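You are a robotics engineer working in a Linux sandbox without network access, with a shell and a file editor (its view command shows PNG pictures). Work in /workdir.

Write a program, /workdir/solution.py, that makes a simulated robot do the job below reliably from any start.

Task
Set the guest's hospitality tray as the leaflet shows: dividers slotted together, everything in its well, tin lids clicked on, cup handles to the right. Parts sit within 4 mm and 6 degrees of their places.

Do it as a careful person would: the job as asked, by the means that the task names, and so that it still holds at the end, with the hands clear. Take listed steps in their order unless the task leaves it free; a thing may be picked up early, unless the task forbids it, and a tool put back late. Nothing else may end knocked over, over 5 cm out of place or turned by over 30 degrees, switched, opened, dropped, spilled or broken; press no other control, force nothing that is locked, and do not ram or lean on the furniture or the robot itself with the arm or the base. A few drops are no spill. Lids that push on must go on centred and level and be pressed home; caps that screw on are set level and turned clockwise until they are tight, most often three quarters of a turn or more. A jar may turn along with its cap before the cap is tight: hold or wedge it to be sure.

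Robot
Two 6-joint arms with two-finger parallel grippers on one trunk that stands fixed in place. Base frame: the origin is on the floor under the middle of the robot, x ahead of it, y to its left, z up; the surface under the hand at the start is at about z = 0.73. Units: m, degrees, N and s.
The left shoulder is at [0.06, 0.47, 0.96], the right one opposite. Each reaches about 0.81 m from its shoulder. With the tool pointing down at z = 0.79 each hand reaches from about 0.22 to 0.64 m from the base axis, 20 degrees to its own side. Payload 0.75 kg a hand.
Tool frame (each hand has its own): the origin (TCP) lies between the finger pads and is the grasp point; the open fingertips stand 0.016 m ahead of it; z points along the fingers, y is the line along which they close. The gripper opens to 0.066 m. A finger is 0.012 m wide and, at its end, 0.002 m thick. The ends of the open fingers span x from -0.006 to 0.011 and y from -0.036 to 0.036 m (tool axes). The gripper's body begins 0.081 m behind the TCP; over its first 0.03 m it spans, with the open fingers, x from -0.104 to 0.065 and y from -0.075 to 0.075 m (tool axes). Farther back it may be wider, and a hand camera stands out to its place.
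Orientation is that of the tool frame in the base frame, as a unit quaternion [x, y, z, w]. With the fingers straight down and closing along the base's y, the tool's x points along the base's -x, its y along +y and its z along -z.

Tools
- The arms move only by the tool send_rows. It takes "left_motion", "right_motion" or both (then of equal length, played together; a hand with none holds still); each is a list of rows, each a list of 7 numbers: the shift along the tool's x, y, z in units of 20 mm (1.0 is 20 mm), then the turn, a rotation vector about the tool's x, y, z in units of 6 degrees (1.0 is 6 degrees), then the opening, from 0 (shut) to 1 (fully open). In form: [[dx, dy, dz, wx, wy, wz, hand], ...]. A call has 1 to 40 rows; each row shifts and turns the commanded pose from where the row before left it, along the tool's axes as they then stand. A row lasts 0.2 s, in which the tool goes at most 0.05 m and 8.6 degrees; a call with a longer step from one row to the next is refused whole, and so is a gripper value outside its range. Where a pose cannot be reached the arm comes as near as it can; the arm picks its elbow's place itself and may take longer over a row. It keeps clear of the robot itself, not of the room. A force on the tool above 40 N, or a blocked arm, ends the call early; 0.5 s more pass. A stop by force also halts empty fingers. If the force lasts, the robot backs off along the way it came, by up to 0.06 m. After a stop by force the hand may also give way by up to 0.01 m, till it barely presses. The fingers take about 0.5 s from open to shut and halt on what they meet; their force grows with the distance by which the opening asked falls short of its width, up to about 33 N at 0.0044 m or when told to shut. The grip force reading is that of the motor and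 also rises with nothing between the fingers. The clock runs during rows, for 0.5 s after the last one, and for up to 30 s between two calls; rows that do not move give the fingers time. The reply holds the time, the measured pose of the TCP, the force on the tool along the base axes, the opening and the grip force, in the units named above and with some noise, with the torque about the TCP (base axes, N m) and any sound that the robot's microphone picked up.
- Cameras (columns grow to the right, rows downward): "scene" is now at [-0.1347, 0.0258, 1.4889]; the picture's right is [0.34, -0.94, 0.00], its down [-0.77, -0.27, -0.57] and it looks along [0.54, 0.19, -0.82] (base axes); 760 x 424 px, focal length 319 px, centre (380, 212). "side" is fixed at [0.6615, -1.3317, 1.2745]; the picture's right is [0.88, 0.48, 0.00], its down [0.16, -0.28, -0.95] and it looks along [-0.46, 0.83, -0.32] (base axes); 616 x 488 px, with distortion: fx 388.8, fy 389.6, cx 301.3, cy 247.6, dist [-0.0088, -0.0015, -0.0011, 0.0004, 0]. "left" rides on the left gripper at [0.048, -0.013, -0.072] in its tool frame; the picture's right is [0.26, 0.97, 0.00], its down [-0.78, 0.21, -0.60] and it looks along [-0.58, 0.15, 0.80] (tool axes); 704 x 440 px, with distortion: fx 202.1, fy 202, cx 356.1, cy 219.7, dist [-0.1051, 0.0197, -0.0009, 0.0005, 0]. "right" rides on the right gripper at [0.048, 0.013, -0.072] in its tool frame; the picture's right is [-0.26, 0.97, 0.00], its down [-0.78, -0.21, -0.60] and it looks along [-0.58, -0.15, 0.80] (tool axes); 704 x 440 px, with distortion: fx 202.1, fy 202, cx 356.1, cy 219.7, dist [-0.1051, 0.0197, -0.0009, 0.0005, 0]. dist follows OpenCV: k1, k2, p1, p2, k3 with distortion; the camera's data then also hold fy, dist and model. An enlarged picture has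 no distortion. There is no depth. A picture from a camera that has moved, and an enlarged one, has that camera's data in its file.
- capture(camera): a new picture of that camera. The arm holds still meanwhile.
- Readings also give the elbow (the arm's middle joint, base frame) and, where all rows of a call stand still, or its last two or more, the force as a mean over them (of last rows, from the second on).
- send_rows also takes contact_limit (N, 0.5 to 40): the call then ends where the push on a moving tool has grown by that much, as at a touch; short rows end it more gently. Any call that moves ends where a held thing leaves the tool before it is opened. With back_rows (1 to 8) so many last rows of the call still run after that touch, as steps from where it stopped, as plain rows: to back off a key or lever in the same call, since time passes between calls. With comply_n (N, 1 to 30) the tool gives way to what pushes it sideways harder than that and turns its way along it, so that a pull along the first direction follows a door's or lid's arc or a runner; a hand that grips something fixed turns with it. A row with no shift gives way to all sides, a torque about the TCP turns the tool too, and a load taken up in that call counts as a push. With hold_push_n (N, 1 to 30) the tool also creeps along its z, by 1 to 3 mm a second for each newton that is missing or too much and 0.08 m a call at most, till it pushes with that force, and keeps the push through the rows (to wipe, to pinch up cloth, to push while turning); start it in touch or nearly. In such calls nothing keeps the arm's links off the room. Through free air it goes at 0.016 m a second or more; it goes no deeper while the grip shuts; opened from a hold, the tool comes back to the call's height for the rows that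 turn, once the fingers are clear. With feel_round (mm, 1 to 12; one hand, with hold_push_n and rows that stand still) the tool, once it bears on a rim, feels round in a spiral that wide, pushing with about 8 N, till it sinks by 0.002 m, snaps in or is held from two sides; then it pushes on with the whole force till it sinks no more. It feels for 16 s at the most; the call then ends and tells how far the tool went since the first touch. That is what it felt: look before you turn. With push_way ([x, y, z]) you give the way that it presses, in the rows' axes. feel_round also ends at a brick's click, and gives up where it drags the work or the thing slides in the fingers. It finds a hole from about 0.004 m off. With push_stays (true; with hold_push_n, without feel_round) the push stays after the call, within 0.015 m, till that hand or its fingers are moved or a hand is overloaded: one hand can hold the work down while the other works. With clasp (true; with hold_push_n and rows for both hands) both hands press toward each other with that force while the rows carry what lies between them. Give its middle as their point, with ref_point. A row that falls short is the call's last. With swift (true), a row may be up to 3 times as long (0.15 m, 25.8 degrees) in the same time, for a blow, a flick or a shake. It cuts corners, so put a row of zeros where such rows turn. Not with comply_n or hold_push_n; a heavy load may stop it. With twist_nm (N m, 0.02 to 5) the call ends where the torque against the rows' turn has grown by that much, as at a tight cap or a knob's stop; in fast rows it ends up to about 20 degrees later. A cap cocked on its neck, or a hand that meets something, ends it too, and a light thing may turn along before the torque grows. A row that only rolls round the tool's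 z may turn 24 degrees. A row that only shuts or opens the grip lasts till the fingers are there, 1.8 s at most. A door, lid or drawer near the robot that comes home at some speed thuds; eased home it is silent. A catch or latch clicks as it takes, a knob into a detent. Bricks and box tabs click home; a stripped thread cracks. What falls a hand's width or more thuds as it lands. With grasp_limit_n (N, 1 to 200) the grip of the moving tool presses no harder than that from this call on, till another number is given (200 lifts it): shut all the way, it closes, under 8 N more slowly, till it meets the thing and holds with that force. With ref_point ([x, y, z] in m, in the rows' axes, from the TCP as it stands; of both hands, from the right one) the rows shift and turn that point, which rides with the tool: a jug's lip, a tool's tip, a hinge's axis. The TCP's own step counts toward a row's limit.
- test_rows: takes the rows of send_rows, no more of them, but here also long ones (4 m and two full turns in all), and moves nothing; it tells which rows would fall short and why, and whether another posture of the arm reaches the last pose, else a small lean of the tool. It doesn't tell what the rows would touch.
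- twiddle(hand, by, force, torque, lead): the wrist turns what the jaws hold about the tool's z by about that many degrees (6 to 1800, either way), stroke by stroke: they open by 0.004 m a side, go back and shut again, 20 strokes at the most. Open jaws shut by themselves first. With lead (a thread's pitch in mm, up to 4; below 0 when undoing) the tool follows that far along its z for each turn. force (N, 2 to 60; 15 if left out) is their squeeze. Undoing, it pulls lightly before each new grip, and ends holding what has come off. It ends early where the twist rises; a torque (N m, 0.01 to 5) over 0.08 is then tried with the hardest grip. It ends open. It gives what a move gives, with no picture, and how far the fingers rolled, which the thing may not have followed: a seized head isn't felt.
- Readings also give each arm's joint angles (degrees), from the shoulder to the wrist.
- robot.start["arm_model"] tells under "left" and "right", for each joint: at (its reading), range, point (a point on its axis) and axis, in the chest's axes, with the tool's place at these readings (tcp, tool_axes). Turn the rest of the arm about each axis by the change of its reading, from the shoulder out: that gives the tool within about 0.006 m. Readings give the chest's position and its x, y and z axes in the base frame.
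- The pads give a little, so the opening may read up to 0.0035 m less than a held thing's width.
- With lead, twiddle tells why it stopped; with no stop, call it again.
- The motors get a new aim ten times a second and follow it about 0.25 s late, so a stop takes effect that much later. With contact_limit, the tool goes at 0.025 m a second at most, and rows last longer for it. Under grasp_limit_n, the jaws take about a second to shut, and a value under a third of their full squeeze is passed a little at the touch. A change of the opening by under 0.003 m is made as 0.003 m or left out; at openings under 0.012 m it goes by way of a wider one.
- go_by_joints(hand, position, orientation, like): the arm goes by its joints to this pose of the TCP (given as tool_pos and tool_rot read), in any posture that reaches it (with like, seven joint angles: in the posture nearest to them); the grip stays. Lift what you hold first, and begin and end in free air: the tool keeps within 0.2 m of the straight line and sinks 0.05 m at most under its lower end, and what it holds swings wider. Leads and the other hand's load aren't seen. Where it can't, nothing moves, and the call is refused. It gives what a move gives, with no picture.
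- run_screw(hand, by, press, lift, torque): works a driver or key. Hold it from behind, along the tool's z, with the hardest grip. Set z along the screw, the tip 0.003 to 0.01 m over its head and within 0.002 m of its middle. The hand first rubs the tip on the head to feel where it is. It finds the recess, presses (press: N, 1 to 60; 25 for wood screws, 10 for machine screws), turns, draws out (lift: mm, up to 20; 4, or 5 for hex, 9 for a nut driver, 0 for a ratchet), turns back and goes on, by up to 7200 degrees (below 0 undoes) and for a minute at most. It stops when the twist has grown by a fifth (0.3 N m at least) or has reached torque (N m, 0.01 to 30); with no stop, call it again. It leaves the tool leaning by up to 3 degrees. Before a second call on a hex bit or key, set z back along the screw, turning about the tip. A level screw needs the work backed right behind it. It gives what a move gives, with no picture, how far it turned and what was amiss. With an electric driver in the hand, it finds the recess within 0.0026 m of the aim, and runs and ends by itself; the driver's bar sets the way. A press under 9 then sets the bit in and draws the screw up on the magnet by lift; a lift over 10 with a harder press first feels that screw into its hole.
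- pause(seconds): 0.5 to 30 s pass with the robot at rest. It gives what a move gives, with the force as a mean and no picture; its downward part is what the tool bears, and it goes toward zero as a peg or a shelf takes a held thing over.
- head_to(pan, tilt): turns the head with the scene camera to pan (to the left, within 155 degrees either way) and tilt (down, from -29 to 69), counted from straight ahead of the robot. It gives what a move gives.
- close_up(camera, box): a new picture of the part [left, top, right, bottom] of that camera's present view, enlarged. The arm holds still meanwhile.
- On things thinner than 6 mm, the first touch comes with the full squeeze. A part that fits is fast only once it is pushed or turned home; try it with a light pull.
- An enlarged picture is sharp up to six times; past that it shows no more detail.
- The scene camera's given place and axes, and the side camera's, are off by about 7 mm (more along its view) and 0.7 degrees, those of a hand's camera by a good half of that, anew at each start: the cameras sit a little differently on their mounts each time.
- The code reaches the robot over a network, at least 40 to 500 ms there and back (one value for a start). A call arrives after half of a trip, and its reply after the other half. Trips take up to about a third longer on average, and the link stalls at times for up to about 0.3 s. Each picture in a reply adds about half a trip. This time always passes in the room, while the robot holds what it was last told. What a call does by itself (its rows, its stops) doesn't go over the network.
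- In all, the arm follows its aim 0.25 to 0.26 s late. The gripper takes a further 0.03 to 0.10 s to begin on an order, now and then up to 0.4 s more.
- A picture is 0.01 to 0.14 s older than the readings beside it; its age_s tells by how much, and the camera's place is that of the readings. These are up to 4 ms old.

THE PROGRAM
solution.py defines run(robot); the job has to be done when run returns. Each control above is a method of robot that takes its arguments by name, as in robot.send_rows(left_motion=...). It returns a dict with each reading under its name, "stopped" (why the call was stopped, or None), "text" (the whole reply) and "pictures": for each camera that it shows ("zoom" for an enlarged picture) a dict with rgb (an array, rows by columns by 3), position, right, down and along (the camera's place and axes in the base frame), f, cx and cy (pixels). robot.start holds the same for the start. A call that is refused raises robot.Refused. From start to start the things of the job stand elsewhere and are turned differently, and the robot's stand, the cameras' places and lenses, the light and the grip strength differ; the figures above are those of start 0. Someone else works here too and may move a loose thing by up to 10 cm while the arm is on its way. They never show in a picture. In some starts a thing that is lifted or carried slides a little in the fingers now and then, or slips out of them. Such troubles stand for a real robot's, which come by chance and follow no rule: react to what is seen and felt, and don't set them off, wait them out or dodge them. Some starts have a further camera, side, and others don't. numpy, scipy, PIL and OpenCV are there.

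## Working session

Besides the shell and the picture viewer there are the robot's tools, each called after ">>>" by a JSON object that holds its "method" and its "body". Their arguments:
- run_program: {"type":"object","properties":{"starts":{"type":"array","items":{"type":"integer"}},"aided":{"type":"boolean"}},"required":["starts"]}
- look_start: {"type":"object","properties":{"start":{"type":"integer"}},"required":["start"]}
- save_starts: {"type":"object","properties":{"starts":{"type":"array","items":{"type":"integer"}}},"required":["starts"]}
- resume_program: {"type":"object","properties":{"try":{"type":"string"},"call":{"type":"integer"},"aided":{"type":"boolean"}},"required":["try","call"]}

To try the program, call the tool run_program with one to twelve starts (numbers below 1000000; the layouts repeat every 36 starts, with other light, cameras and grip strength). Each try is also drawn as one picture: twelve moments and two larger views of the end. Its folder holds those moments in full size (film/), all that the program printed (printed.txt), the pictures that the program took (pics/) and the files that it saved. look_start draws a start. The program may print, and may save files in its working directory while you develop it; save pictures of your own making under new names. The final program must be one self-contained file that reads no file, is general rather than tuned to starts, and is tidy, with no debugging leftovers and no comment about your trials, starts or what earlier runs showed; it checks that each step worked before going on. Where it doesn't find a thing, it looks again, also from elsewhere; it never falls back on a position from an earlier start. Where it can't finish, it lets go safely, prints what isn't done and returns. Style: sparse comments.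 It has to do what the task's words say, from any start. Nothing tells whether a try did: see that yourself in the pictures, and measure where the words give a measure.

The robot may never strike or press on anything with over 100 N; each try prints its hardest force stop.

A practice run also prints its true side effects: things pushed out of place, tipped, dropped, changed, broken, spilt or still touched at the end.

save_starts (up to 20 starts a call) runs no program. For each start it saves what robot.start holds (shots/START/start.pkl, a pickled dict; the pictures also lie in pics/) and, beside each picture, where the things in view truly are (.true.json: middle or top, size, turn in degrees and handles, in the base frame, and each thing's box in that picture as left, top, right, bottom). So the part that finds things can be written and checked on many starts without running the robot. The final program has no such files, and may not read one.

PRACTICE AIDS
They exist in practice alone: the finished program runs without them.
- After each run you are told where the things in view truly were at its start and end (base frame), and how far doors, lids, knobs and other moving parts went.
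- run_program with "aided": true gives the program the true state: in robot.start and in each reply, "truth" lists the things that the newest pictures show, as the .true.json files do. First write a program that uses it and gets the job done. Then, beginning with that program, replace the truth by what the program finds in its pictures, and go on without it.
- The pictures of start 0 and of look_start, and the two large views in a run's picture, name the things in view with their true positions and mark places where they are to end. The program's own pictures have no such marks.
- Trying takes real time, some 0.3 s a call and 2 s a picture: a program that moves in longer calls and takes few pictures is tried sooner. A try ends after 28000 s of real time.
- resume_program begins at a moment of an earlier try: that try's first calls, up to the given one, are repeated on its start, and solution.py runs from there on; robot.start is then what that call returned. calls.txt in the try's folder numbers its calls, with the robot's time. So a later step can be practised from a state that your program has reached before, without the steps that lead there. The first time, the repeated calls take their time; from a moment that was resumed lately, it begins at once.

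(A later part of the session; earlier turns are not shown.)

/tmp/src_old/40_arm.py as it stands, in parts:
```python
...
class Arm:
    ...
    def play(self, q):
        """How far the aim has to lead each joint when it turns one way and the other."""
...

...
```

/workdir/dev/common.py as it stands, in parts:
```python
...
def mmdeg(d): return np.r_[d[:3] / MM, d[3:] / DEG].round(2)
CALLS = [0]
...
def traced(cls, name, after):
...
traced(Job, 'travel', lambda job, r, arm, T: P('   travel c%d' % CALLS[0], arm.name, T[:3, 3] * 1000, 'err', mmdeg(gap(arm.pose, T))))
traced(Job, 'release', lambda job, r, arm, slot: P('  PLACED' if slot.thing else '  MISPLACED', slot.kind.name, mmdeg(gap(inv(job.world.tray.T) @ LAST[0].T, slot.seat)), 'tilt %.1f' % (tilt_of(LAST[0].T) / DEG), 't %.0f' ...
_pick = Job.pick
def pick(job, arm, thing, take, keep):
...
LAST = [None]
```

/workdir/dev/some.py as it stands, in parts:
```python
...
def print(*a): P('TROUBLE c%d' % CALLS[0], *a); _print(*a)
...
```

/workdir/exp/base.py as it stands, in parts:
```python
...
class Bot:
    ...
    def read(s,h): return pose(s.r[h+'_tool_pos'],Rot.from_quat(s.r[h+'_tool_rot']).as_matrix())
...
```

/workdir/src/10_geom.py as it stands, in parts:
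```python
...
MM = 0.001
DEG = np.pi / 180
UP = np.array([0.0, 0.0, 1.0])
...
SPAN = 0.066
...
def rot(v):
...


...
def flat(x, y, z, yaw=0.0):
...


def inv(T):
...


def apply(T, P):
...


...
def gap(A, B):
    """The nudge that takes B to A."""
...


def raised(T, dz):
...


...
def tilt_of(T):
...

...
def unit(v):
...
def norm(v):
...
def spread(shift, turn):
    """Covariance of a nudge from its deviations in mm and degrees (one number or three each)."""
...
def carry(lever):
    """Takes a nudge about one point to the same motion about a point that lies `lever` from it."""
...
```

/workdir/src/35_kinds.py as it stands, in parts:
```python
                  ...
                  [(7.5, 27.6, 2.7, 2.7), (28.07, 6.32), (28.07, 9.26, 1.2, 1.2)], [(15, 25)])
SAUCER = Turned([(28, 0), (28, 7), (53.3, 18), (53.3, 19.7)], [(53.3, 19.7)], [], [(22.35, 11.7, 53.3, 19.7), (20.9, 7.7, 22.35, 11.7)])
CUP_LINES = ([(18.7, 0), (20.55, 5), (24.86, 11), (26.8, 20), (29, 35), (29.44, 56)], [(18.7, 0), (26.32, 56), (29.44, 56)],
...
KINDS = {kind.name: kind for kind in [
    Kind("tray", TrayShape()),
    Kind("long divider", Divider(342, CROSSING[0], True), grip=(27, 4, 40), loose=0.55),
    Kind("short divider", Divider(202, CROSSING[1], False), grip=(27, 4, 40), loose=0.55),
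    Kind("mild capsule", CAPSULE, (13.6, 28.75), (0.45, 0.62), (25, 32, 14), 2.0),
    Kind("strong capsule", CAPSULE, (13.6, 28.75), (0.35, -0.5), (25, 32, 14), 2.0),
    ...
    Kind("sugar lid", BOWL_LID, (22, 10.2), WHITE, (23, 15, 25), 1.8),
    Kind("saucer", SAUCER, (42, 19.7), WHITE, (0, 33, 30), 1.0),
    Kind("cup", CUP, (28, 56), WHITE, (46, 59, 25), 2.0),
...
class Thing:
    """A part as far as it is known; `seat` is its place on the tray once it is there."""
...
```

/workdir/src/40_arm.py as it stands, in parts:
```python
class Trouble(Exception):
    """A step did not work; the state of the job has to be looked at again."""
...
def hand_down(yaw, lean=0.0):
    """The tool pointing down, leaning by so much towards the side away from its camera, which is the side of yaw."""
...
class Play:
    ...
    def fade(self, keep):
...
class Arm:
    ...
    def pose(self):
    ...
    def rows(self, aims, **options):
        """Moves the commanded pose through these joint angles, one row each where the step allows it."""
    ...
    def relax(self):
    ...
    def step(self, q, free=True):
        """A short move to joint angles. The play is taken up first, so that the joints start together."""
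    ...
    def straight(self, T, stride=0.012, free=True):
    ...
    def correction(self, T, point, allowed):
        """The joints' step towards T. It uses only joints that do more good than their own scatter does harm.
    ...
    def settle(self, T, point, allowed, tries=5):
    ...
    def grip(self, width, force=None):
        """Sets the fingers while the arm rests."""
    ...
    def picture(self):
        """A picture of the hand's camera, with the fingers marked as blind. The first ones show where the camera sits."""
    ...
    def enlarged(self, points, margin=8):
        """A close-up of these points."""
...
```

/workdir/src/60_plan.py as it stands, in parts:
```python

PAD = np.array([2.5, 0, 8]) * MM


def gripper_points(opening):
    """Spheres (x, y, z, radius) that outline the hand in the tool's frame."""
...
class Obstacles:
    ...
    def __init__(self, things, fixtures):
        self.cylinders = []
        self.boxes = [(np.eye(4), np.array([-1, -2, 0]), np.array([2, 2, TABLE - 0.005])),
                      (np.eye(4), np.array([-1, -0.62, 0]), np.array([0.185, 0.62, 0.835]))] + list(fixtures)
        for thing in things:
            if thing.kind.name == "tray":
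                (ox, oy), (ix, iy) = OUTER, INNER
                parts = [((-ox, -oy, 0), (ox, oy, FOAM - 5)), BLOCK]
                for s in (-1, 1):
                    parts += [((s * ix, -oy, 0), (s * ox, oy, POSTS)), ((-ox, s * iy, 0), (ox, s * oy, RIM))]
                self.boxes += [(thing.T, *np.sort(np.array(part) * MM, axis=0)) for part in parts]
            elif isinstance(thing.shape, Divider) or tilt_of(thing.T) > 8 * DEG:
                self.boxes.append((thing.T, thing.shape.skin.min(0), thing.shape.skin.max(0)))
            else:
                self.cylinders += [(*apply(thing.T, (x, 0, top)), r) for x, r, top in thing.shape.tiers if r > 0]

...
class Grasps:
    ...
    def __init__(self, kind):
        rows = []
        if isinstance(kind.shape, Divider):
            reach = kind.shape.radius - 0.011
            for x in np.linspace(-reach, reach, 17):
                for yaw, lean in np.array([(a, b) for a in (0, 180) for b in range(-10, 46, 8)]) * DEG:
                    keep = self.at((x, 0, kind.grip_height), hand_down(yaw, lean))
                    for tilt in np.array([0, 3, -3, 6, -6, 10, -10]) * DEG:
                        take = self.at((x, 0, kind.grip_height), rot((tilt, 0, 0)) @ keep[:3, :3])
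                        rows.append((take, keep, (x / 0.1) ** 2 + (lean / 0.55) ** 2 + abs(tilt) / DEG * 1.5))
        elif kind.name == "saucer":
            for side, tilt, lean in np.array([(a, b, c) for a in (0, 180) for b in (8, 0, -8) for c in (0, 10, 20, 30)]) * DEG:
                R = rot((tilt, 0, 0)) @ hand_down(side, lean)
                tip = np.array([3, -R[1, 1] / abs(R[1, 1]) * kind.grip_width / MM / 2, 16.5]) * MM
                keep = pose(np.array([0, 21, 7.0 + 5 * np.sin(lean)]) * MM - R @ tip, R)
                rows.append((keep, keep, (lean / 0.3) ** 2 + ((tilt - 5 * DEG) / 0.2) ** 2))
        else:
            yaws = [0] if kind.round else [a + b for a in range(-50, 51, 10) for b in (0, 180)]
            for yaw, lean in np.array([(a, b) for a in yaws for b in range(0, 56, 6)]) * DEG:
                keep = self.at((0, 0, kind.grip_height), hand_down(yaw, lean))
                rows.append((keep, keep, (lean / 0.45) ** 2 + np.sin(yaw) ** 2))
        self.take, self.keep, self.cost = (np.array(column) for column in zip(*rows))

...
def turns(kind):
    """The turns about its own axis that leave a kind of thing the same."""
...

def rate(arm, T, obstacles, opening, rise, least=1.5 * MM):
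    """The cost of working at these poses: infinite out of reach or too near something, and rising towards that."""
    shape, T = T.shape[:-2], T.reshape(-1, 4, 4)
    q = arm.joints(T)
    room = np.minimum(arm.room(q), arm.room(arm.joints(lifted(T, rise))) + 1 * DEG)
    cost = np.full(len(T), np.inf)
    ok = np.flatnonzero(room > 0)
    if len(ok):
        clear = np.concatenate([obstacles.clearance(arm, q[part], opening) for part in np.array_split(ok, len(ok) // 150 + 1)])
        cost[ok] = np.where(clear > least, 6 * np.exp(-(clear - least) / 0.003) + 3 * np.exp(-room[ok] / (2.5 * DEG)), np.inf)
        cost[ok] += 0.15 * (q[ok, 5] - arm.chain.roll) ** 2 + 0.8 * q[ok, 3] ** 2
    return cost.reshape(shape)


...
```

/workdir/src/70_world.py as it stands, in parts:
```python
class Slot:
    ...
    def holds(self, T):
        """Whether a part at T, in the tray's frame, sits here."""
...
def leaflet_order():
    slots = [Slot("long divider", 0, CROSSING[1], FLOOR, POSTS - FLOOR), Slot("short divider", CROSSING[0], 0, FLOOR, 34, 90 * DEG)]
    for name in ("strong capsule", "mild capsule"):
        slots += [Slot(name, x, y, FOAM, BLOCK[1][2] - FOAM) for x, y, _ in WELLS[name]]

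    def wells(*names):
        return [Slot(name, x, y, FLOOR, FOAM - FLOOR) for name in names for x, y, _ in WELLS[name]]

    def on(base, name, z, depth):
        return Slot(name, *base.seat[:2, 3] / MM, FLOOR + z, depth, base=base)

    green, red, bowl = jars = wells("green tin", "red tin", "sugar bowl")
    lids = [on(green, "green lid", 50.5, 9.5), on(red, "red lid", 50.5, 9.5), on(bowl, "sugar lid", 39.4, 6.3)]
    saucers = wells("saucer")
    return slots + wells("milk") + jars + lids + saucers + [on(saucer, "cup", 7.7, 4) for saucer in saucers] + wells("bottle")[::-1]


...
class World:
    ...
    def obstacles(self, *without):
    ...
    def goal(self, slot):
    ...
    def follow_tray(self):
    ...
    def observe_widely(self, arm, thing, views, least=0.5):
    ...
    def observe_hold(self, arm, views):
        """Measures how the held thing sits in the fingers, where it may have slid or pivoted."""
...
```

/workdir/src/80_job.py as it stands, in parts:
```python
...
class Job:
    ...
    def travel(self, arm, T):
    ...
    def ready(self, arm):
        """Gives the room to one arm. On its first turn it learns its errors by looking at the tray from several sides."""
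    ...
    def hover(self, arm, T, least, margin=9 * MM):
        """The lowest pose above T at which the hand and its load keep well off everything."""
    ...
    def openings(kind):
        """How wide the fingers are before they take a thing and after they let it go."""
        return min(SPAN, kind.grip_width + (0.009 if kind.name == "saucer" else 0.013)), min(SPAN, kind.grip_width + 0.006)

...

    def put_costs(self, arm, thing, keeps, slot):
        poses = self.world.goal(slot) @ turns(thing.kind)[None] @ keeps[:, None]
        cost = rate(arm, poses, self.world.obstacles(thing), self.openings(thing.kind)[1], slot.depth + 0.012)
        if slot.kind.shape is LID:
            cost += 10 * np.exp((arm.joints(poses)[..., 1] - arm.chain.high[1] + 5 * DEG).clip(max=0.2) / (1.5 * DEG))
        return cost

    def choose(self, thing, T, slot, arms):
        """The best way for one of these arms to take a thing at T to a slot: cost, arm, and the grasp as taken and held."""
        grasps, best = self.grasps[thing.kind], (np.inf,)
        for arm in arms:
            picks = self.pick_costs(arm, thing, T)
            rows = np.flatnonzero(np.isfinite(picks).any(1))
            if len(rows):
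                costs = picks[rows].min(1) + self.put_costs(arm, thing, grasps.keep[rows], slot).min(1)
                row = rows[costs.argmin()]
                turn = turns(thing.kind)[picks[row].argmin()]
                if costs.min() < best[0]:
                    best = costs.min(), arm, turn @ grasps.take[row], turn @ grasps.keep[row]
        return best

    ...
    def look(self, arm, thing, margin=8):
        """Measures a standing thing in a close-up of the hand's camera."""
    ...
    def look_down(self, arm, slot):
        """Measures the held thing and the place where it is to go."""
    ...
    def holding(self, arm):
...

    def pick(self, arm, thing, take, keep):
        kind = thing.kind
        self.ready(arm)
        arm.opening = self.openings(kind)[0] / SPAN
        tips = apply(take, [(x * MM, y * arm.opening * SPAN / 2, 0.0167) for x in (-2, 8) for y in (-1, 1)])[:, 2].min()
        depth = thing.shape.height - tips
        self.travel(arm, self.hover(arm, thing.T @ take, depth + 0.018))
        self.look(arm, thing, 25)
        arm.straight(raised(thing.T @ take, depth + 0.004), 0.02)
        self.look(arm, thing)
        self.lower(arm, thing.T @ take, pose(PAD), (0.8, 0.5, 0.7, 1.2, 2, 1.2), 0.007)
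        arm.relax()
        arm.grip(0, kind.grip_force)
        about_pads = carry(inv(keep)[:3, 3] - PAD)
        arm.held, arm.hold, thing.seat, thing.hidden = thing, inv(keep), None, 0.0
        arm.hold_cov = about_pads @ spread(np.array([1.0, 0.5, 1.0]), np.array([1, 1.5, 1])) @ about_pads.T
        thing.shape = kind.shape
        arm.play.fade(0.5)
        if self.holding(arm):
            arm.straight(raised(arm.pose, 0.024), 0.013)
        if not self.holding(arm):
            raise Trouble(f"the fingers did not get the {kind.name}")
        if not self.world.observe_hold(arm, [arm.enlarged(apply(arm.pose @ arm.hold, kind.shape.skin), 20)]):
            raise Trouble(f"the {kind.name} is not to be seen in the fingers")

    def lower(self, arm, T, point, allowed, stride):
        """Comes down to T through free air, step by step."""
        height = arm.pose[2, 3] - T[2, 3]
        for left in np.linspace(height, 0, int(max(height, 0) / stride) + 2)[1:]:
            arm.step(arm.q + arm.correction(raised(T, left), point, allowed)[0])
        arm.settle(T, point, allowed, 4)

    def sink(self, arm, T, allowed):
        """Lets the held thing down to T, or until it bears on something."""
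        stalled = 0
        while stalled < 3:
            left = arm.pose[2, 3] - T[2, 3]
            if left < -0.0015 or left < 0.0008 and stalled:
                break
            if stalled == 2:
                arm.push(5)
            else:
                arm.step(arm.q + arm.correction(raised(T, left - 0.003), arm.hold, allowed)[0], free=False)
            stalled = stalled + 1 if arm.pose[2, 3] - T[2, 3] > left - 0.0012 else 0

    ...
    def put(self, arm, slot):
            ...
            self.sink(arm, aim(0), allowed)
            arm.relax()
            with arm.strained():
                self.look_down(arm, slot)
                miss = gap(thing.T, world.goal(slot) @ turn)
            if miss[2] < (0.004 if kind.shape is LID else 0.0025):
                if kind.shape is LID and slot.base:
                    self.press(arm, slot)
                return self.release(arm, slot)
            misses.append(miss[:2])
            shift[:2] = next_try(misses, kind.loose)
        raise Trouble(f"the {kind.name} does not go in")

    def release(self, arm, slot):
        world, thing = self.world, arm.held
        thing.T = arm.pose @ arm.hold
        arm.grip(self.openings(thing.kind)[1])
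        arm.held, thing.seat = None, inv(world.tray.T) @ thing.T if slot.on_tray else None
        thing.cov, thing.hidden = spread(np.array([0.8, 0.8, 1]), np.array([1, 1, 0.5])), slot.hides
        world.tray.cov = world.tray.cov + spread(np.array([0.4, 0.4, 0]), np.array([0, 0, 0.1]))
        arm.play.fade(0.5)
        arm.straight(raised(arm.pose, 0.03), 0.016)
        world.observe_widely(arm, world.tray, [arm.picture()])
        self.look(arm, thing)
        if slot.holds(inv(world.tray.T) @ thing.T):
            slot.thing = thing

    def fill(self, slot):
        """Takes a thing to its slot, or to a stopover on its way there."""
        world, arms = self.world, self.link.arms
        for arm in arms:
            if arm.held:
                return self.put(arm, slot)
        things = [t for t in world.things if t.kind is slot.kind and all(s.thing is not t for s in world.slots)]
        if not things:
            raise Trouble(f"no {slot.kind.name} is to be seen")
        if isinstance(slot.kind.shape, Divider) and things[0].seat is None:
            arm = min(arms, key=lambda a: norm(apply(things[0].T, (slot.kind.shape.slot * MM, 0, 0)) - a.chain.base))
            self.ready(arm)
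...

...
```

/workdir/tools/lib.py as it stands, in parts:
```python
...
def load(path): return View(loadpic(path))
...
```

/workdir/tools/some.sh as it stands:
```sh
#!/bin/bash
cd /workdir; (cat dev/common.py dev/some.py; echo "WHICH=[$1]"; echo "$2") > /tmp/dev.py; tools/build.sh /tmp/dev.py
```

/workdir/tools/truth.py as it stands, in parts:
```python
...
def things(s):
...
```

```bash
cd /workdir && cat >> tools/lib.py <<'E'
class FakeRobot:
    Refused = RuntimeError
    def __init__(self, s): self.start = pickle.load(open(f'/workdir/shots/{s % 36}/start.pkl', 'rb'))
def offline(s, done=0):
    job = Job(FakeRobot(s)); w = job.world
    d = pickle.load(open(sorted(glob.glob(f'/workdir/runs/*_start{s}/world.pkl'))[-1], 'rb'))
    w.things = [Thing(KINDS[n], T, spread(1, 1)) for n, T in d['things']]; w.tray = w.things[0]; w.fixtures = d['fixtures']
    for slot in w.slots[:done]: seat(w, slot)
    return job
def seat(w, slot, t=None):
    t = t or [t for t in w.things if t.kind is slot.kind and t.seat is None][0]
    t.seat, slot.thing = slot.seat, t; w.follow_tray()
def surveyed(): return sorted({int(p.split('_start')[1].split('/')[0]) for p in glob.glob('/workdir/runs/*/world.pkl')})
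E
cat > exp/sreach.py <<'E'
exec(open('tools/lib.py').read())
def pinch(az, pitch, side, tip):
    # tool pointing along azimuth az (towards the saucer's centre), pitched down
    z=np.array([np.cos(az)*np.cos(pitch),np.sin(az)*np.cos(pitch),-np.sin(pitch)])
    x=side*np.array([-np.sin(az),np.cos(az),0]); R=np.array([x,np.cross(z,x),z]).T
    return R
for s in surveyed():
    job=offline(s,14); w=job.world; arm=job.link.arms[0]
    if s==1: print(arm.chain.upper,arm.chain.fore,arm.chain.hand,np.degrees(arm.chain.low),np.degrees(arm.chain.high))
    print('start',s)
    for t in [t for t in w.things if t.kind.name=='saucer']:
        out=[]
        for pitch in (36,42,48,54,60):
            T=[]
            for az in np.arange(0,360,10)*DEG:
                for side in (1,-1):
                    R=pinch(az,pitch*DEG,side,0); up=R[:,1]*np.sign(R[2,1])
                    rim=t.T[:3,3]-0.0533*np.array([np.cos(az),np.sin(az),0])+UP*0.018
                    tip=rim+0.012*R[:,2]-0.002*up
                    T.append(pose(tip+up*0.009-R@np.array([0.003,0,0.0167]),R))
            c=rate(arm,np.array(T),w.obstacles(t),0.018,0.05).reshape(36,2)
            i=np.unravel_index(c.argmin(),c.shape)
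            out.append('%d: n%d c%.1f az%d s%d'%(pitch,np.isfinite(c).sum(),c.min(),i[0]*10,i[1]))
        print('  pick',t.T[:2,3].round(2),' | '.join(out))
    for slot in w.slots[14:16][::-1]:
      for a in job.link.arms:
        out=[]
        for tilt in (8,14,20,26,32):
            T=[]
            for az in np.arange(0,360,10)*DEG:
                for side in (1,-1):
                    d=np.array([np.cos(az),np.sin(az),0]); R=pinch(az,(19+tilt)*DEG,side,0); up=R[:,1]*np.sign(R[2,1])
                    # end of the release: the lower tip at the seated rim, 3 mm high
                    rim=w.goal(slot)[:3,3]-0.0533*d+UP*0.021
                    T.append(pose(rim+0.001*R[:,2]+up*0.007-R@np.array([0.003,0,0.0167]),R))
            c=rate(a,np.array(T),w.obstacles(),0.014,0.05,0.5*MM).reshape(36,2)
            i=np.unravel_index(c.argmin(),c.shape)
            out.append('%d: n%d c%.1f az%d s%d'%(tilt,np.isfinite(c).sum(),c.min(),i[0]*10,i[1]))
        print('  put',a.name[0],(slot.seat[0,3]*1000).round(),' | '.join(out))
      seat(w,slot)
E
python exp/sreach.py
```

```text
0.305853212806711 0.29992586856038056 0.1997188588441387 [-175.006   -92.7759   -9.211  -174.9617 -105.0323 -175.0501] [174.994   81.2241 166.789  175.0383 125.9677 174.9499]
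start 1
  pick [0.36 0.52] 36: n50 c0.5 az220 s1 | 42: n52 c0.5 az160 s0 | 48: n52 c0.5 az160 s0 | 54: n53 c0.6 az150 s0 | 60: n54 c0.6 az150 s0
  pick [0.35 0.31] 36: n16 c1.0 az250 s1 | 42: n26 c0.8 az240 s1 | 48: n37 c0.6 az180 s1 | 54: n42 c0.6 az190 s1 | 60: n48 c0.6 az110 s0
  put l 24.0 8: n1 c9.3 az260 s0 | 14: n1 c8.5 az260 s0 | 20: n3 c3.7 az270 s1 | 26: n10 c2.0 az270 s1 | 32: n17 c1.4 az270 s1
  put r 24.0 8: n0 cinf az0 s0 | 14: n0 cinf az0 s0 | 20: n0 cinf az0 s0 | 26: n7 c2.8 az350 s1 | 32: n14 c2.0 az340 s1
  put l -116.0 8: n0 cinf az0 s0 | 14: n3 c6.8 az260 s1 | 20: n5 c5.5 az260 s1 | 26: n11 c2.0 az30 s0 | 32: n25 c1.6 az30 s0
  put r -116.0 8: n0 cinf az0 s0 | 14: n0 cinf az0 s0 | 20: n2 c4.9 az90 s1 | 26: n2 c1.6 az90 s0 | 32: n12 c1.1 az90 s0
start 2
  pick [0.35 0.46] 36: n34 c0.5 az210 s1 | 42: n49 c0.5 az210 s1 | 48: n49 c0.5 az210 s1 | 54: n49 c0.5 az140 s0 | 60: n51 c0.6 az140 s0
  pick [0.35 0.29] 36: n3 c1.3 az240 s0 | 42: n13 c1.3 az240 s0 | 48: n16 c0.7 az230 s1 | 54: n38 c0.6 az220 s1 | 60: n48 c0.5 az200 s1
  put l 24.0 8: n0 cinf az0 s0 | 14: n0 cinf az0 s0 | 20: n0 cinf az0 s0 | 26: n0 cinf az0 s0 | 32: n0 cinf az0 s0
  put r 24.0 8: n3 c3.9 az100 s1 | 14: n4 c3.0 az90 s0 | 20: n4 c2.3 az90 s0 | 26: n4 c1.8 az90 s0 | 32: n2 c1.3 az90 s0
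  put l -116.0 8: n0 cinf az0 s0 | 14: n0 cinf az0 s0 | 20: n3 c2.8 az270 s1 | 26: n2 c2.3 az270 s1 | 32: n4 c1.7 az270 s1
  put r -116.0 8: n0 cinf az0 s0 | 14: n10 c5.5 az130 s0 | 20: n12 c3.0 az130 s0 | 26: n13 c2.0 az130 s0 | 32: n16 c1.6 az140 s0
start 5
  pick [0.35 0.52] 36: n29 c0.5 az220 s1 | 42: n29 c0.5 az220 s1 | 48: n29 c0.5 az220 s1 | 54: n29 c0.6 az230 s1 | 60: n31 c0.6 az230 s1
  pick [0.34 0.29] 36: n4 c0.8 az60 s0 | 42: n9 c0.8 az60 s0 | 48: n15 c0.6 az140 s0 | 54: n32 c0.5 az190 s1 | 60: n35 c0.5 az190 s1
  put l 24.0 8: n0 cinf az0 s0 | 14: n3 c4.4 az270 s1 | 20: n10 c2.4 az270 s1 | 26: n15 c1.8 az270 s1 | 32: n15 c1.3 az270 s1
  put r 24.0 8: n0 cinf az0 s0 | 14: n1 c6.6 az340 s1 | 20: n11 c3.2 az340 s1 | 26: n12 c2.5 az340 s1 | 32: n12 c1.9 az330 s1
  put l -116.0 8: n1 c7.0 az40 s1 | 14: n10 c3.0 az30 s0 | 20: n16 c2.6 az30 s0 | 26: n23 c2.1 az30 s0 | 32: n24 c1.7 az30 s0
  put r -116.0 8: n0 cinf az0 s0 | 14: n2 c4.5 az30 s1 | 20: n9 c3.4 az30 s1 | 26: n5 c1.3 az90 s0 | 32: n14 c0.8 az90 s0
start 7
  pick [0.4  0.39] 36: n14 c1.1 az270 s1 | 42: n15 c1.0 az270 s1 | 48: n15 c1.3 az280 s1 | 54: n20 c1.1 az130 s0 | 60: n25 c0.5 az130 s0
  pick [0.77 0.42] 36: n7 c1.9 az30 s0 | 42: n5 c1.3 az330 s1 | 48: n12 c0.8 az20 s0 | 54: n16 c0.6 az10 s0 | 60: n13 c0.6 az350 s1
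  put l 24.0 8: n0 cinf az0 s0 | 14: n7 c4.5 az350 s0 | 20: n11 c2.0 az270 s1 | 26: n7 c1.5 az270 s1 | 32: n10 c1.0 az270 s1
  put r 24.0 8: n1 c6.6 az330 s1 | 14: n10 c4.0 az330 s1 | 20: n10 c3.0 az330 s1 | 26: n14 c2.4 az330 s1 | 32: n15 c1.8 az320 s1
  put l -116.0 8: n2 c6.1 az30 s0 | 14: n8 c3.0 az30 s0 | 20: n10 c2.0 az30 s0 | 26: n12 c1.6 az30 s0 | 32: n15 c1.3 az30 s0
  put r -116.0 8: n0 cinf az0 s0 | 14: n6 c4.5 az10 s1 | 20: n12 c3.3 az30 s1 | 26: n6 c2.3 az30 s1 | 32: n12 c1.6 az30 s1
start 8
  pick [0.38 0.48] 36: n38 c0.5 az220 s1 | 42: n44 c0.5 az210 s1 | 48: n47 c0.5 az210 s1 | 54: n56 c0.5 az220 s1 | 60: n57 c0.6 az140 s0
  pick [0.35 0.3 ] 36: n9 c1.0 az50 s0 | 42: n19 c1.0 az50 s0 | 48: n33 c0.7 az130 s0 | 54: n44 c0.5 az110 s0 | 60: n48 c0.6 az110 s0
  put l 24.0 8: n0 cinf az0 s0 | 14: n0 cinf az0 s0 | 20: n10 c3.3 az10 s0 | 26: n16 c2.8 az10 s0 | 32: n15 c2.2 az330 s0
  put r 24.0 8: n0 cinf az0 s0 | 14: n0 cinf az0 s0 | 20: n8 c3.2 az340 s1 | 26: n12 c2.5 az340 s1 | 32: n13 c1.5 az330 s1
  put l -116.0 8: n0 cinf az0 s0 | 14: n5 c2.7 az40 s0 | 20: n8 c1.8 az40 s0 | 26: n19 c1.5 az40 s0 | 32: n24 c1.2 az40 s0
  put r -116.0 8: n0 cinf az0 s0 | 14: n0 cinf az0 s0 | 20: n7 c4.7 az40 s0 | 26: n5 c1.5 az90 s0 | 32: n12 c1.0 az90 s0
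start 10
  pick [0.36 0.37] 36: n14 c1.3 az50 s0 | 42: n23 c0.8 az250 s1 | 48: n34 c0.5 az130 s0 | 54: n46 c0.5 az120 s0 | 60: n50 c0.5 az120 s0
  pick [0.39 0.55] 36: n41 c0.5 az240 s1 | 42: n49 c0.5 az230 s1 | 48: n50 c0.5 az160 s0 | 54: n56 c0.5 az230 s1 | 60: n58 c0.5 az150 s0
  put l 24.0 8: n0 cinf az0 s0 | 14: n3 c3.8 az30 s0 | 20: n12 c2.8 az30 s0 | 26: n16 c2.2 az30 s0 | 32: n20 c1.8 az30 s0
  put r 24.0 8: n0 cinf az0 s0 | 14: n0 cinf az0 s0 | 20: n10 c3.4 az0 s1 | 26: n11 c2.8 az0 s1 | 32: n7 c2.3 az20 s1
  put l -116.0 8: n0 cinf az0 s0 | 14: n8 c3.7 az40 s0 | 20: n17 c2.9 az30 s0 | 26: n21 c2.3 az40 s1 | 32: n27 c0.7 az90 s0
  put r -116.0 8: n0 cinf az0 s0 | 14: n1 c7.7 az40 s0 | 20: n2 c5.6 az40 s1 | 26: n6 c1.2 az90 s0 | 32: n5 c1.3 az90 s0
start 13
  pick [0.29 0.28] 36: n3 c1.8 az260 s0 | 42: n6 c1.9 az260 s0 | 48: n7 c1.2 az250 s1 | 54: n12 c1.2 az250 s1 | 60: n12 c0.7 az140 s1
  pick [0.25 0.47] 36: n22 c0.5 az200 s1 | 42: n30 c0.5 az200 s1 | 48: n30 c0.6 az210 s1 | 54: n30 c0.6 az150 s0 | 60: n30 c0.6 az150 s0
  put l 24.0 8: n0 cinf az0 s0 | 14: n0 cinf az0 s0 | 20: n0 cinf az0 s0 | 26: n3 c4.0 az270 s1 | 32: n5 c1.9 az270 s1
  put r 24.0 8: n0 cinf az0 s0 | 14: n0 cinf az0 s0 | 20: n0 cinf az0 s0 | 26: n0 cinf az0 s0 | 32: n0 cinf az0 s0
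  put l -116.0 8: n0 cinf az0 s0 | 14: n2 c7.2 az260 s1 | 20: n4 c5.9 az260 s1 | 26: n9 c4.4 az250 s1 | 32: n13 c2.2 az90 s1
  put r -116.0 8: n0 cinf az0 s0 | 14: n0 cinf az0 s0 | 20: n2 c6.4 az90 s1 | 26: n1 c2.0 az90 s0 | 32: n5 c1.2 az90 s0
start 14
  pick [0.31 0.39] 36: n18 c0.6 az230 s1 | 42: n18 c0.6 az220 s1 | 48: n21 c0.5 az200 s1 | 54: n26 c0.6 az200 s1 | 60: n31 c0.6 az200 s1
  pick [0.36 0.57] 36: n50 c0.5 az160 s0 | 42: n50 c0.5 az170 s0 | 48: n51 c0.5 az230 s1 | 54: n51 c0.6 az160 s0 | 60: n55 c0.6 az240 s1
  put l 24.0 8: n2 c5.7 az270 s1 | 14: n4 c3.3 az270 s1 | 20: n11 c2.4 az270 s1 | 26: n13 c2.0 az270 s1 | 32: n17 c1.5 az270 s1
  put r 24.0 8: n0 cinf az0 s0 | 14: n1 c10.2 az30 s0 | 20: n5 c3.5 az10 s1 | 26: n4 c2.5 az30 s1 | 32: n5 c1.8 az30 s1
  put l -116.0 8: n0 cinf az0 s0 | 14: n4 c3.6 az30 s0 | 20: n13 c2.6 az30 s0 | 26: n14 c1.1 az90 s0 | 32: n21 c1.0 az90 s0
  put r -116.0 8: n0 cinf az0 s0 | 14: n0 cinf az0 s0 | 20: n1 c5.8 az80 s0 | 26: n0 cinf az0 s0 | 32: n0 cinf az0 s0
start 16
  pick [0.29 0.32] 36: n15 c0.6 az210 s1 | 42: n19 c0.6 az210 s1 | 48: n21 c0.5 az180 s1 | 54: n29 c0.6 az180 s1 | 60: n31 c0.6 az190 s1
  pick [0.3  0.17] 36: n0 cinf az0 s0 | 42: n1 c2.6 az240 s1 | 48: n4 c1.6 az240 s1 | 54: n9 c1.5 az240 s1 | 60: n9 c1.1 az250 s1
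  put l 24.0 8: n0 cinf az0 s0 | 14: n0 cinf az0 s0 | 20: n0 cinf az0 s0 | 26: n2 c2.5 az270 s1 | 32: n1 c1.5 az270 s1
  put r 24.0 8: n0 cinf az0 s0 | 14: n0 cinf az0 s0 | 20: n0 cinf az0 s0 | 26: n0 cinf az0 s0 | 32: n1 c3.8 az280 s1
  put l -116.0 8: n0 cinf az0 s0 | 14: n2 c7.0 az250 s1 | 20: n5 c5.7 az250 s1 | 26: n7 c3.7 az240 s1 | 32: n8 c2.9 az240 s1
  put r -116.0 8: n0 cinf az0 s0 | 14: n0 cinf az0 s0 | 20: n0 cinf az0 s0 | 26: n0 cinf az0 s0 | 32: n3 c2.1 az90 s0
start 21
  pick [0.29 0.26] 36: n4 c1.3 az250 s1 | 42: n8 c1.3 az250 s1 | 48: n15 c1.0 az120 s0 | 54: n18 c0.5 az110 s0 | 60: n20 c0.5 az100 s0
  pick [0.24 0.41] 36: n15 c0.5 az200 s1 | 42: n20 c0.5 az200 s1 | 48: n30 c0.6 az190 s1 | 54: n30 c0.6 az190 s1 | 60: n29 c0.6 az130 s0
  put l 24.0 8: n0 cinf az0 s0 | 14: n1 c7.4 az260 s0 | 20: n1 c6.3 az260 s0 | 26: n3 c2.3 az270 s1 | 32: n3 c1.5 az270 s1
  put r 24.0 8: n0 cinf az0 s0 | 14: n0 cinf az0 s0 | 20: n0 cinf az0 s0 | 26: n0 cinf az0 s0 | 32: n0 cinf az0 s0
  put l -116.0 8: n0 cinf az0 s0 | 14: n1 c7.2 az260 s1 | 20: n2 c5.9 az260 s1 | 26: n4 c5.2 az260 s1 | 32: n10 c4.0 az250 s1
  put r -116.0 8: n0 cinf az0 s0 | 14: n0 cinf az0 s0 | 20: n1 c9.9 az90 s0 | 26: n2 c2.7 az90 s0 | 32: n3 c1.8 az90 s0
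start 22
  pick [0.33 0.35] 36: n20 c0.7 az240 s1 | 42: n25 c0.7 az230 s1 | 48: n26 c0.5 az110 s0 | 54: n29 c0.5 az110 s0 | 60: n32 c0.5 az110 s0
  pick [0.43 0.54] 36: n26 c0.6 az250 s1 | 42: n49 c0.5 az140 s0 | 48: n57 c0.5 az150 s0 | 54: n58 c0.5 az150 s0 | 60: n59 c0.5 az140 s0
  put l 24.0 8: n1 c8.9 az260 s0 | 14: n1 c8.3 az260 s0 | 20: n3 c4.0 az270 s1 | 26: n10 c2.1 az270 s1 | 32: n20 c1.5 az270 s1
  put r 24.0 8: n0 cinf az0 s0 | 14: n0 cinf az0 s0 | 20: n0 cinf az0 s0 | 26: n7 c3.2 az350 s1 | 32: n12 c2.0 az340 s1
  put l -116.0 8: n0 cinf az0 s0 | 14: n3 c6.7 az260 s1 | 20: n4 c5.5 az260 s1 | 26: n10 c2.0 az30 s0 | 32: n27 c1.6 az30 s0
  put r -116.0 8: n0 cinf az0 s0 | 14: n0 cinf az0 s0 | 20: n2 c6.3 az90 s0 | 26: n2 c1.5 az90 s0 | 32: n11 c1.0 az90 s0
start 29
  pick [0.31 0.56] 36: n30 c0.5 az180 s0 | 42: n42 c0.5 az170 s0 | 48: n43 c0.5 az170 s0 | 54: n43 c0.6 az170 s0 | 60: n43 c0.6 az160 s0
  pick [0.34 0.4 ] 36: n3 c1.8 az250 s0 | 42: n13 c1.1 az250 s0 | 48: n20 c0.6 az230 s1 | 54: n32 c0.6 az230 s1 | 60: n33 c0.6 az120 s0
  put l 24.0 8: n0 cinf az0 s0 | 14: n0 cinf az0 s0 | 20: n2 c4.5 az270 s1 | 26: n2 c2.7 az270 s1 | 32: n7 c1.7 az30 s0
  put r 24.0 8: n0 cinf az0 s0 | 14: n0 cinf az0 s0 | 20: n0 cinf az0 s0 | 26: n0 cinf az0 s0 | 32: n0 cinf az0 s0
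  put l -116.0 8: n0 cinf az0 s0 | 14: n7 c6.1 az250 s1 | 20: n10 c2.3 az90 s1 | 26: n13 c0.7 az90 s0 | 32: n20 c0.5 az90 s0
  put r -116.0 8: n0 cinf az0 s0 | 14: n0 cinf az0 s0 | 20: n2 c4.2 az90 s1 | 26: n2 c3.1 az90 s0 | 32: n2 c4.9 az80 s0
```

```bash
cd /workdir && python - <<'E'
import re
def sub(f,a,b,n=1):
    s=open(f).read(); assert s.count(a)>=1,(f,a); open(f,'w').write(s.replace(a,b,n))
f='src/35_kinds.py'
sub(f,'[(53.3, 19.7)], [], [(22.35','[(53.3, 18), (53.3, 19.7)], [], [(22.35')
sub(f,'WHITE, (0, 33, 30), 1.0)','WHITE, (18, 3.3, 30), 1.0)')
f='src/60_plan.py'
s=open(f).read()
a=s.index('        elif kind.name == "saucer":'); b=s.index('        else:\n            yaws')
s=s[:a]+'''        elif kind.shape is SAUCER:
            # One finger goes under the rim; once it is pinched, the saucer turns till its dish lies flat between the pads.
            for side, pitch in ((a, b * DEG) for a in (1, -1) for b in (36, 40, 44, 48, 52)):
                level = np.array([[0, 0, 1], [side, 0, 0], [0, side, 0]])
                take, keep = (pose(NEAR_RIM, rot((0, a, 0)) @ level) @ pose((-0.003, side * y, -0.0062)) for a, y in ((pitch, 0.006), (19 * DEG, 0.001)))
                rows.append((take, keep, ((pitch - 38 * DEG) / (8 * DEG)) ** 2))
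'''+s[b:]
s=s.replace('PAD = np.array([2.5, 0, 8]) * MM\n','PAD = np.array([2.5, 0, 8]) * MM\nNEAR_RIM = np.array([-53.3, 0, 18]) * MM\nTILTS = np.array([14, 20, 26, 32, 39, 46]) * DEG\n')
s=s.replace('''def rate(arm''','''def laying(hold, tilt, well):
    """The hand's poses, in a slot's frame, as it lands a tilted saucer on its far side (that of x), lowers the near rim on
    the open lower finger while it pushes the foot to the far wall of the well, and draws back."""
    def saucer(tilt, far):
        R = rot((0, tilt, 0))
        P = np.insert(SAUCER.profile, 1, 0, 1) @ R.T * MM
        return pose((far - P[-1, 0], 0, max(-P[0, 2], well - P[1:, 2].min())), R)

    land = saucer(tilt, 0.054) @ inv(hold)
    R, contact = land[:3, :3], apply(hold, NEAR_RIM)
    contact[1] = -np.sign(R[2, 1]) * 0.007
    steps = np.linspace((tilt, 0.053), (9 * DEG, 0.0575), int(tilt / (6 * DEG)) + 1)[1:]
    path = [pose(apply(saucer(*step), NEAR_RIM) - R @ contact, R) for step in steps]
    return np.array([land, *path, *(pose((-back, 0, 0)) @ path[-1] for back in (0.005, 0.01, 0.016))])


def rate(arm''')
open(f,'w').write(s)

f='src/80_job.py'
sub(f,'''        return min(SPAN, kind.grip_width + (0.009 if kind.name == "saucer" else 0.013)), min(SPAN, kind.grip_width + 0.006)''',
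'''        return min(SPAN, kind.grip_width + 0.013), np.clip(kind.grip_width + 0.006, 0.014 if kind.shape is SAUCER else 0, SPAN)''')
sub(f,'''    def put_costs(self, arm, thing, keeps, slot):
''','''    def lay_costs(self, arm, saucer, hold, slot):
        poses = np.array([laying(hold, tilt, slot.hides)[[0, -4, -1]] for tilt in TILTS])
        poses = self.world.goal(slot) @ turns(saucer.kind)[:, None, None] @ poses
        return rate(arm, poses, self.world.obstacles(saucer), self.openings(saucer.kind)[1], 0.03).max(-1) + (TILTS / (22 * DEG)) ** 2

    def put_costs(self, arm, thing, keeps, slot):
        if thing.shape is SAUCER:
            kinds, index = np.unique(keeps, axis=0, return_inverse=True)
            return np.array([self.lay_costs(arm, thing, inv(keep), slot).ravel() for keep in kinds])[index.ravel()]
''')
s=open(f).read()
a=s.index('    def pick(self'); b=s.index('    def sink(self')
s=s[:a]+'''    def pick(self, arm, thing, take, keep):
        kind = thing.kind
        self.ready(arm)
        arm.opening = self.openings(kind)[0] / SPAN
        tips = apply(take, [(x * MM, y * arm.opening * SPAN / 2, 0.0167) for x in (-2, 8) for y in (-1, 1)])[:, 2].min()
        back, depth = (-(thing.T @ take)[:3, 2], 0.011) if kind.shape is SAUCER else (UP, thing.shape.height - tips)
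        before = pose(back * (depth + 0.004))
        self.travel(arm, self.hover(arm, before @ thing.T @ take, 0.014))
        self.look(arm, thing, 25)
        arm.straight(before @ thing.T @ take, 0.02)
        self.look(arm, thing)
        self.lower(arm, thing.T @ take, pose(PAD), (0.8, 0.5, 0.7, 1.2, 2, 1.2), 0.007, back)
        arm.relax()
        arm.grip(0, kind.grip_force)
        about_pads = carry(inv(keep)[:3, 3] - PAD)
        arm.held, arm.hold, thing.seat, thing.hidden = thing, inv(keep), None, 0.0
        arm.hold_cov = about_pads @ spread(np.array([1.0, 0.5, 1.0]), np.array([1, 1.5, 1])) @ about_pads.T * (6 if kind.shape is SAUCER else 1)
        thing.shape = kind.shape
        arm.play.fade(0.5)
        if self.holding(arm):
            droop = -apply(take @ inv(keep), kind.shape.skin)[:, 2].min()
            arm.straight(raised(arm.pose, 0.024 + droop), 0.013)
        if not self.holding(arm):
            raise Trouble(f"the fingers did not get the {kind.name}")
        if not self.world.observe_hold(arm, [arm.enlarged(apply(arm.pose @ arm.hold, kind.shape.skin), 20)]):
            raise Trouble(f"the {kind.name} is not to be seen in the fingers")

    def lower(self, arm, T, point, allowed, stride, back=UP):
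        """Comes down to T through free air, step by step."""
        height = (arm.pose - T)[:3, 3] @ back
        for left in np.linspace(height, 0, int(max(height, 0) / stride) + 2)[1:]:
            arm.step(arm.q + arm.correction(pose(back * left) @ T, point, allowed)[0])
        arm.settle(T, point, allowed, 4)

'''+s[b:]
s=s.replace('''        self.ready(arm)
        costs = self.put_costs(arm, thing, inv(arm.hold)[None], slot)[0]
''','''        self.ready(arm)
        if kind.shape is SAUCER:
            return self.lay(arm, slot)
        costs = self.put_costs(arm, thing, inv(arm.hold)[None], slot)[0]
''')
a=s.index('    def release(self'); b=s.index('    def fill(self')
s=s[:a]+'''    def lay(self, arm, slot):
        """Lays the held saucer into its well."""
        world, saucer = self.world, arm.held

        def hold():
            x, y, _ = apply(inv(arm.hold), PAD)
            return arm.hold @ flat(0, 0, 0, np.arctan2(-y, -x))

        costs = self.lay_costs(arm, saucer, hold(), slot)
        if not np.isfinite(costs.min()):
            raise Trouble("the saucer cannot be put down as it is held")
        turn, tilt = np.unravel_index(costs.argmin(), costs.shape)

        def path():
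            return world.goal(slot) @ turns(saucer.kind)[turn] @ laying(hold(), TILTS[tilt], slot.hides)

        self.travel(arm, self.hover(arm, path()[0], 0.03))
        self.look_down(arm, slot)
        arm.straight(raised(path()[0], 0.028), 0.02)
        self.look_down(arm, slot)
        self.lower(arm, raised(path()[0], 0.0005), arm.hold, (0.5, 0.5, 0.7, 1.5, 1.5, 2), 0.007)
        poses = path()[1:]
        self.let_go(arm, slot)
        for T in poses:
            arm.step(arm.q + arm.correction(T, pose(PAD), (0.6, 0.6, 0.6, 2, 2, 2))[0], free=False)
        saucer.T, saucer.cov = world.goal(slot), spread(np.array([2, 2, 2]), np.array([3, 3, 1]))
        self.inspect(arm, saucer, slot)

    def shove(self, arm, saucer, slot):
        """Slides a saucer that rides on the edge of its well, with the shut fingers in its recess."""
        world = self.world
        miss = (world.goal(slot) - saucer.T)[:3, 3] * (1, 1, 0)
        ahead, tip = unit(miss), pose((0.003, 0, 0.0166))
        poses = np.array([pose(apply(saucer.T, (0, 0, 0.0088) + saucer.T[:3, :3].T @ ahead * 0.012), hand_down(yaw, lean)) @ inv(tip)
                          for yaw in np.arange(0, 360, 15) * DEG for lean in (0, 15 * DEG)])
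        costs = rate(arm, poses, world.obstacles(saucer), 0, 0.03) + 3 * np.abs(poses[:, :3, 0] @ ahead) + 10 * (1 + poses[:, 2, 2])
        if not np.isfinite(costs.min()):
            raise Trouble("the saucer is out of reach")
        start = inv(saucer.T) @ poses[costs.argmin()]
        arm.opening = 0.0
        self.travel(arm, self.hover(arm, saucer.T @ start, 0.02))
        self.look(arm, saucer)
        self.lower(arm, saucer.T @ start, tip, (0.8, 0.8, 0.4, 2, 2, 3), 0.007)
        start, way = arm.pose, 0.0075 + norm(miss)
        for far in np.linspace(0, way, int(way / 0.003) + 2)[1:]:
            arm.step(arm.q + arm.correction(pose(ahead * far) @ start, tip, (0.6, 0.6, 0.4, 2, 2, 3))[0], free=False)
        arm.straight(pose(ahead * (way - 0.004)) @ start, free=False)
        saucer.T, saucer.cov = world.goal(slot), spread(np.array([2, 2, 2]), np.array([3, 3, 1]))
        self.inspect(arm, saucer, slot)

    def let_go(self, arm, slot):
        thing = arm.held
        thing.T = arm.pose @ arm.hold
        arm.grip(self.openings(thing.kind)[1])
        arm.held, thing.cov, thing.hidden = None, spread(np.array([0.8, 0.8, 1]), np.array([1, 1, 0.5])), slot.hides
        arm.play.fade(0.5)

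    def inspect(self, arm, thing, slot):
        """Lifts the empty hand off a thing and sees whether that sits in its slot."""
        world = self.world
        thing.seat = inv(world.tray.T) @ thing.T if slot.on_tray else None
        world.tray.cov = world.tray.cov + spread(np.array([0.4, 0.4, 0]), np.array([0, 0, 0.1]))
        arm.straight(raised(arm.pose, 0.03), 0.016)
        world.observe_widely(arm, world.tray, [arm.picture()])
        self.look(arm, thing)
        if slot.holds(inv(world.tray.T) @ thing.T):
            slot.thing = thing

'''+s[b:]
s=s.replace('''                return self.release(arm, slot)
''','''                self.let_go(arm, slot)
                return self.inspect(arm, thing, slot)
''')
s=s.replace('''        if isinstance(slot.kind.shape, Divider) and things[0].seat is None:''','''        for thing in things:
            if thing.shape is SAUCER and norm((thing.T - world.goal(slot))[:2, 3]) < 0.02:
                arm = min(arms, key=lambda a: norm(thing.middle - a.chain.base) + 0.15 * (a in self.parked))
                self.ready(arm)
                return self.shove(arm, thing, slot)
        if isinstance(slot.kind.shape, Divider) and things[0].seat is None:''')
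s=s.replace('''                turn = turns(thing.kind)[picks[row].argmin()]
''','''                turn = turns(thing.kind)[picks[row].argmin()]
''')
open(f,'w').write(s)
sub('src/70_world.py','saucers = wells("saucer")','saucers = wells("saucer")[::-1]')
f='dev/common.py'
sub(f,"""traced(Job, 'release', lambda job, r, arm, slot: P('  PLACED' if slot.thing else '  MISPLACED', slot.kind.name, mmdeg(gap(inv(job.world.tray.T) @ LAST[0].T, slot.seat)), 'tilt %.1f' % (tilt_of(LAST[0].T) / DEG), 't %.0f' % job.link.state['clock']))""",
"""traced(Job, 'inspect', lambda job, r, arm, thing, slot: P('  PLACED' if slot.thing else '  MISPLACED', 'c%d' % CALLS[0], slot.kind.name, mmdeg(gap(inv(job.world.tray.T) @ thing.T, slot.seat))[[0, 1, 2, 5]], 'tilt %.1f' % (tilt_of(thing.T) / DEG), 't %.0f' % job.link.state['clock']))""")
E
cat > exp/sreach.py <<'E'
exec(open('tools/lib.py').read())
import time
for s in surveyed():
    job=offline(s,14); w=job.world; t0=time.time(); out=[]
    for slot in w.slots[14:16]:
        things=[t for t in w.things if t.kind is slot.kind and t.seat is None]
        way,t=min(((job.choose(t,t.T,slot,job.link.arms),t) for t in things),key=lambda c:c[0][0])
        if np.isfinite(way[0]):
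            arm=way[1]; hold=inv(way[3]); x,y,_=apply(inv(hold),PAD); hold=hold@flat(0,0,0,np.arctan2(-y,-x))
            c=job.lay_costs(arm,t,hold,slot); i=np.unravel_index(c.argmin(),c.shape)
            out.append('%.1f %s pitch %.0f side %d put az %d tilt %.0f'%(way[0],arm.name,90-tilt_of(way[2])/DEG,np.sign(way[2][2,1]),i[0]*10,TILTS[i[1]]/DEG))
        else: out.append('none')
        seat(w,slot,t)
    print(s,out,'%.1f'%(time.time()-t0))
E
python exp/sreach.py
```

```text
1 ['4.1 left pitch 40 side -1 put az 0 tilt 32', '4.3 left pitch 36 side 1 put az 120 tilt 26'] 0.9
2 ['none', '4.1 left pitch 40 side -1 put az 180 tilt 26'] 0.7
5 ['3.9 left pitch 36 side -1 put az 0 tilt 32', '3.1 left pitch 40 side 1 put az 120 tilt 14'] 0.8
7 ['4.2 left pitch 40 side -1 put az 0 tilt 26', '4.0 left pitch 40 side 1 put az 120 tilt 14'] 0.6
8 ['4.1 left pitch 40 side -1 put az 0 tilt 32', '3.6 left pitch 40 side 1 put az 120 tilt 20'] 0.9
10 ['3.8 left pitch 40 side 1 put az 110 tilt 20', '3.7 left pitch 36 side 1 put az 120 tilt 20'] 1.0
13 ['4.5 left pitch 36 side -1 put az 0 tilt 32', '5.6 left pitch 36 side 1 put az 180 tilt 39'] 1.1
14 ['3.9 left pitch 40 side 1 put az 120 tilt 26', '3.3 left pitch 40 side -1 put az 180 tilt 20'] 1.1
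16 ['4.1 left pitch 40 side -1 put az 0 tilt 32', '6.7 left pitch 44 side -1 put az 340 tilt 14'] 0.8
21 ['4.1 left pitch 36 side -1 put az 0 tilt 32', '6.1 left pitch 40 side -1 put az 350 tilt 14'] 0.9
22 ['4.2 left pitch 40 side -1 put az 0 tilt 32', '4.3 left pitch 36 side 1 put az 120 tilt 26'] 0.9
29 ['4.7 left pitch 36 side 1 put az 120 tilt 32', '3.4 left pitch 40 side -1 put az 180 tilt 20'] 1.2
```

```bash
cd /workdir && python - <<'E'
def sub(f,a,b,n=1):
    s=open(f).read(); assert s.count(a)>=1,(f,a); open(f,'w').write(s.replace(a,b,n))
f='src/60_plan.py'
sub(f,'TILTS = np.array([14, 20, 26, 32, 39, 46]) * DEG','TILTS = np.array([(14, 9), (20, 9), (26, 9), (32, 9), (39, 9), (46, 9), (32, 15), (39, 15), (46, 15), (46, 21)]) * DEG')
sub(f,'def laying(hold, tilt, well):','def laying(hold, tilts, well):')
sub(f,'land = saucer(tilt, 0.054)','land = saucer(tilts[0], 0.054)')
sub(f,'np.linspace((tilt, 0.053), (9 * DEG, 0.0575), int(tilt / (6 * DEG)) + 1)[1:]','np.linspace((tilts[0], 0.053), (tilts[1], 0.0575), int((tilts[0] - tilts[1]) / (6 * DEG)) + 2)[1:]')
f='src/80_job.py'
sub(f,'[laying(hold, tilt, slot.hides)[[0, -4, -1]] for tilt in TILTS]','[laying(hold, tilts, slot.hides)[[0, -4, -1]] for tilts in TILTS]')
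sub(f,'+ (TILTS / (22 * DEG)) ** 2','+ (((TILTS - 9 * DEG) / (18 * DEG, 6 * DEG)) ** 2).sum(1)')
E
sed -i "s/tilt %.0f'%/tilt %s'%/" exp/sreach.py; python exp/sreach.py | head -3; tools/some.sh "14,15,16,17,18,19" ""
```

```text
1 ['3.6 left pitch 40 side -1 put az 0 tilt [32.  9.]', '3.8 left pitch 36 side 1 put az 120 tilt [26.  9.]'] 1.4
2 ['6.6 left pitch 36 side -1 put az 130 tilt [39. 15.]', '3.6 left pitch 40 side -1 put az 180 tilt [26.  9.]'] 1.2
5 ['3.4 left pitch 36 side -1 put az 0 tilt [32.  9.]', '2.8 left pitch 40 side 1 put az 120 tilt [14.  9.]'] 1.2
2083 solution.py
```

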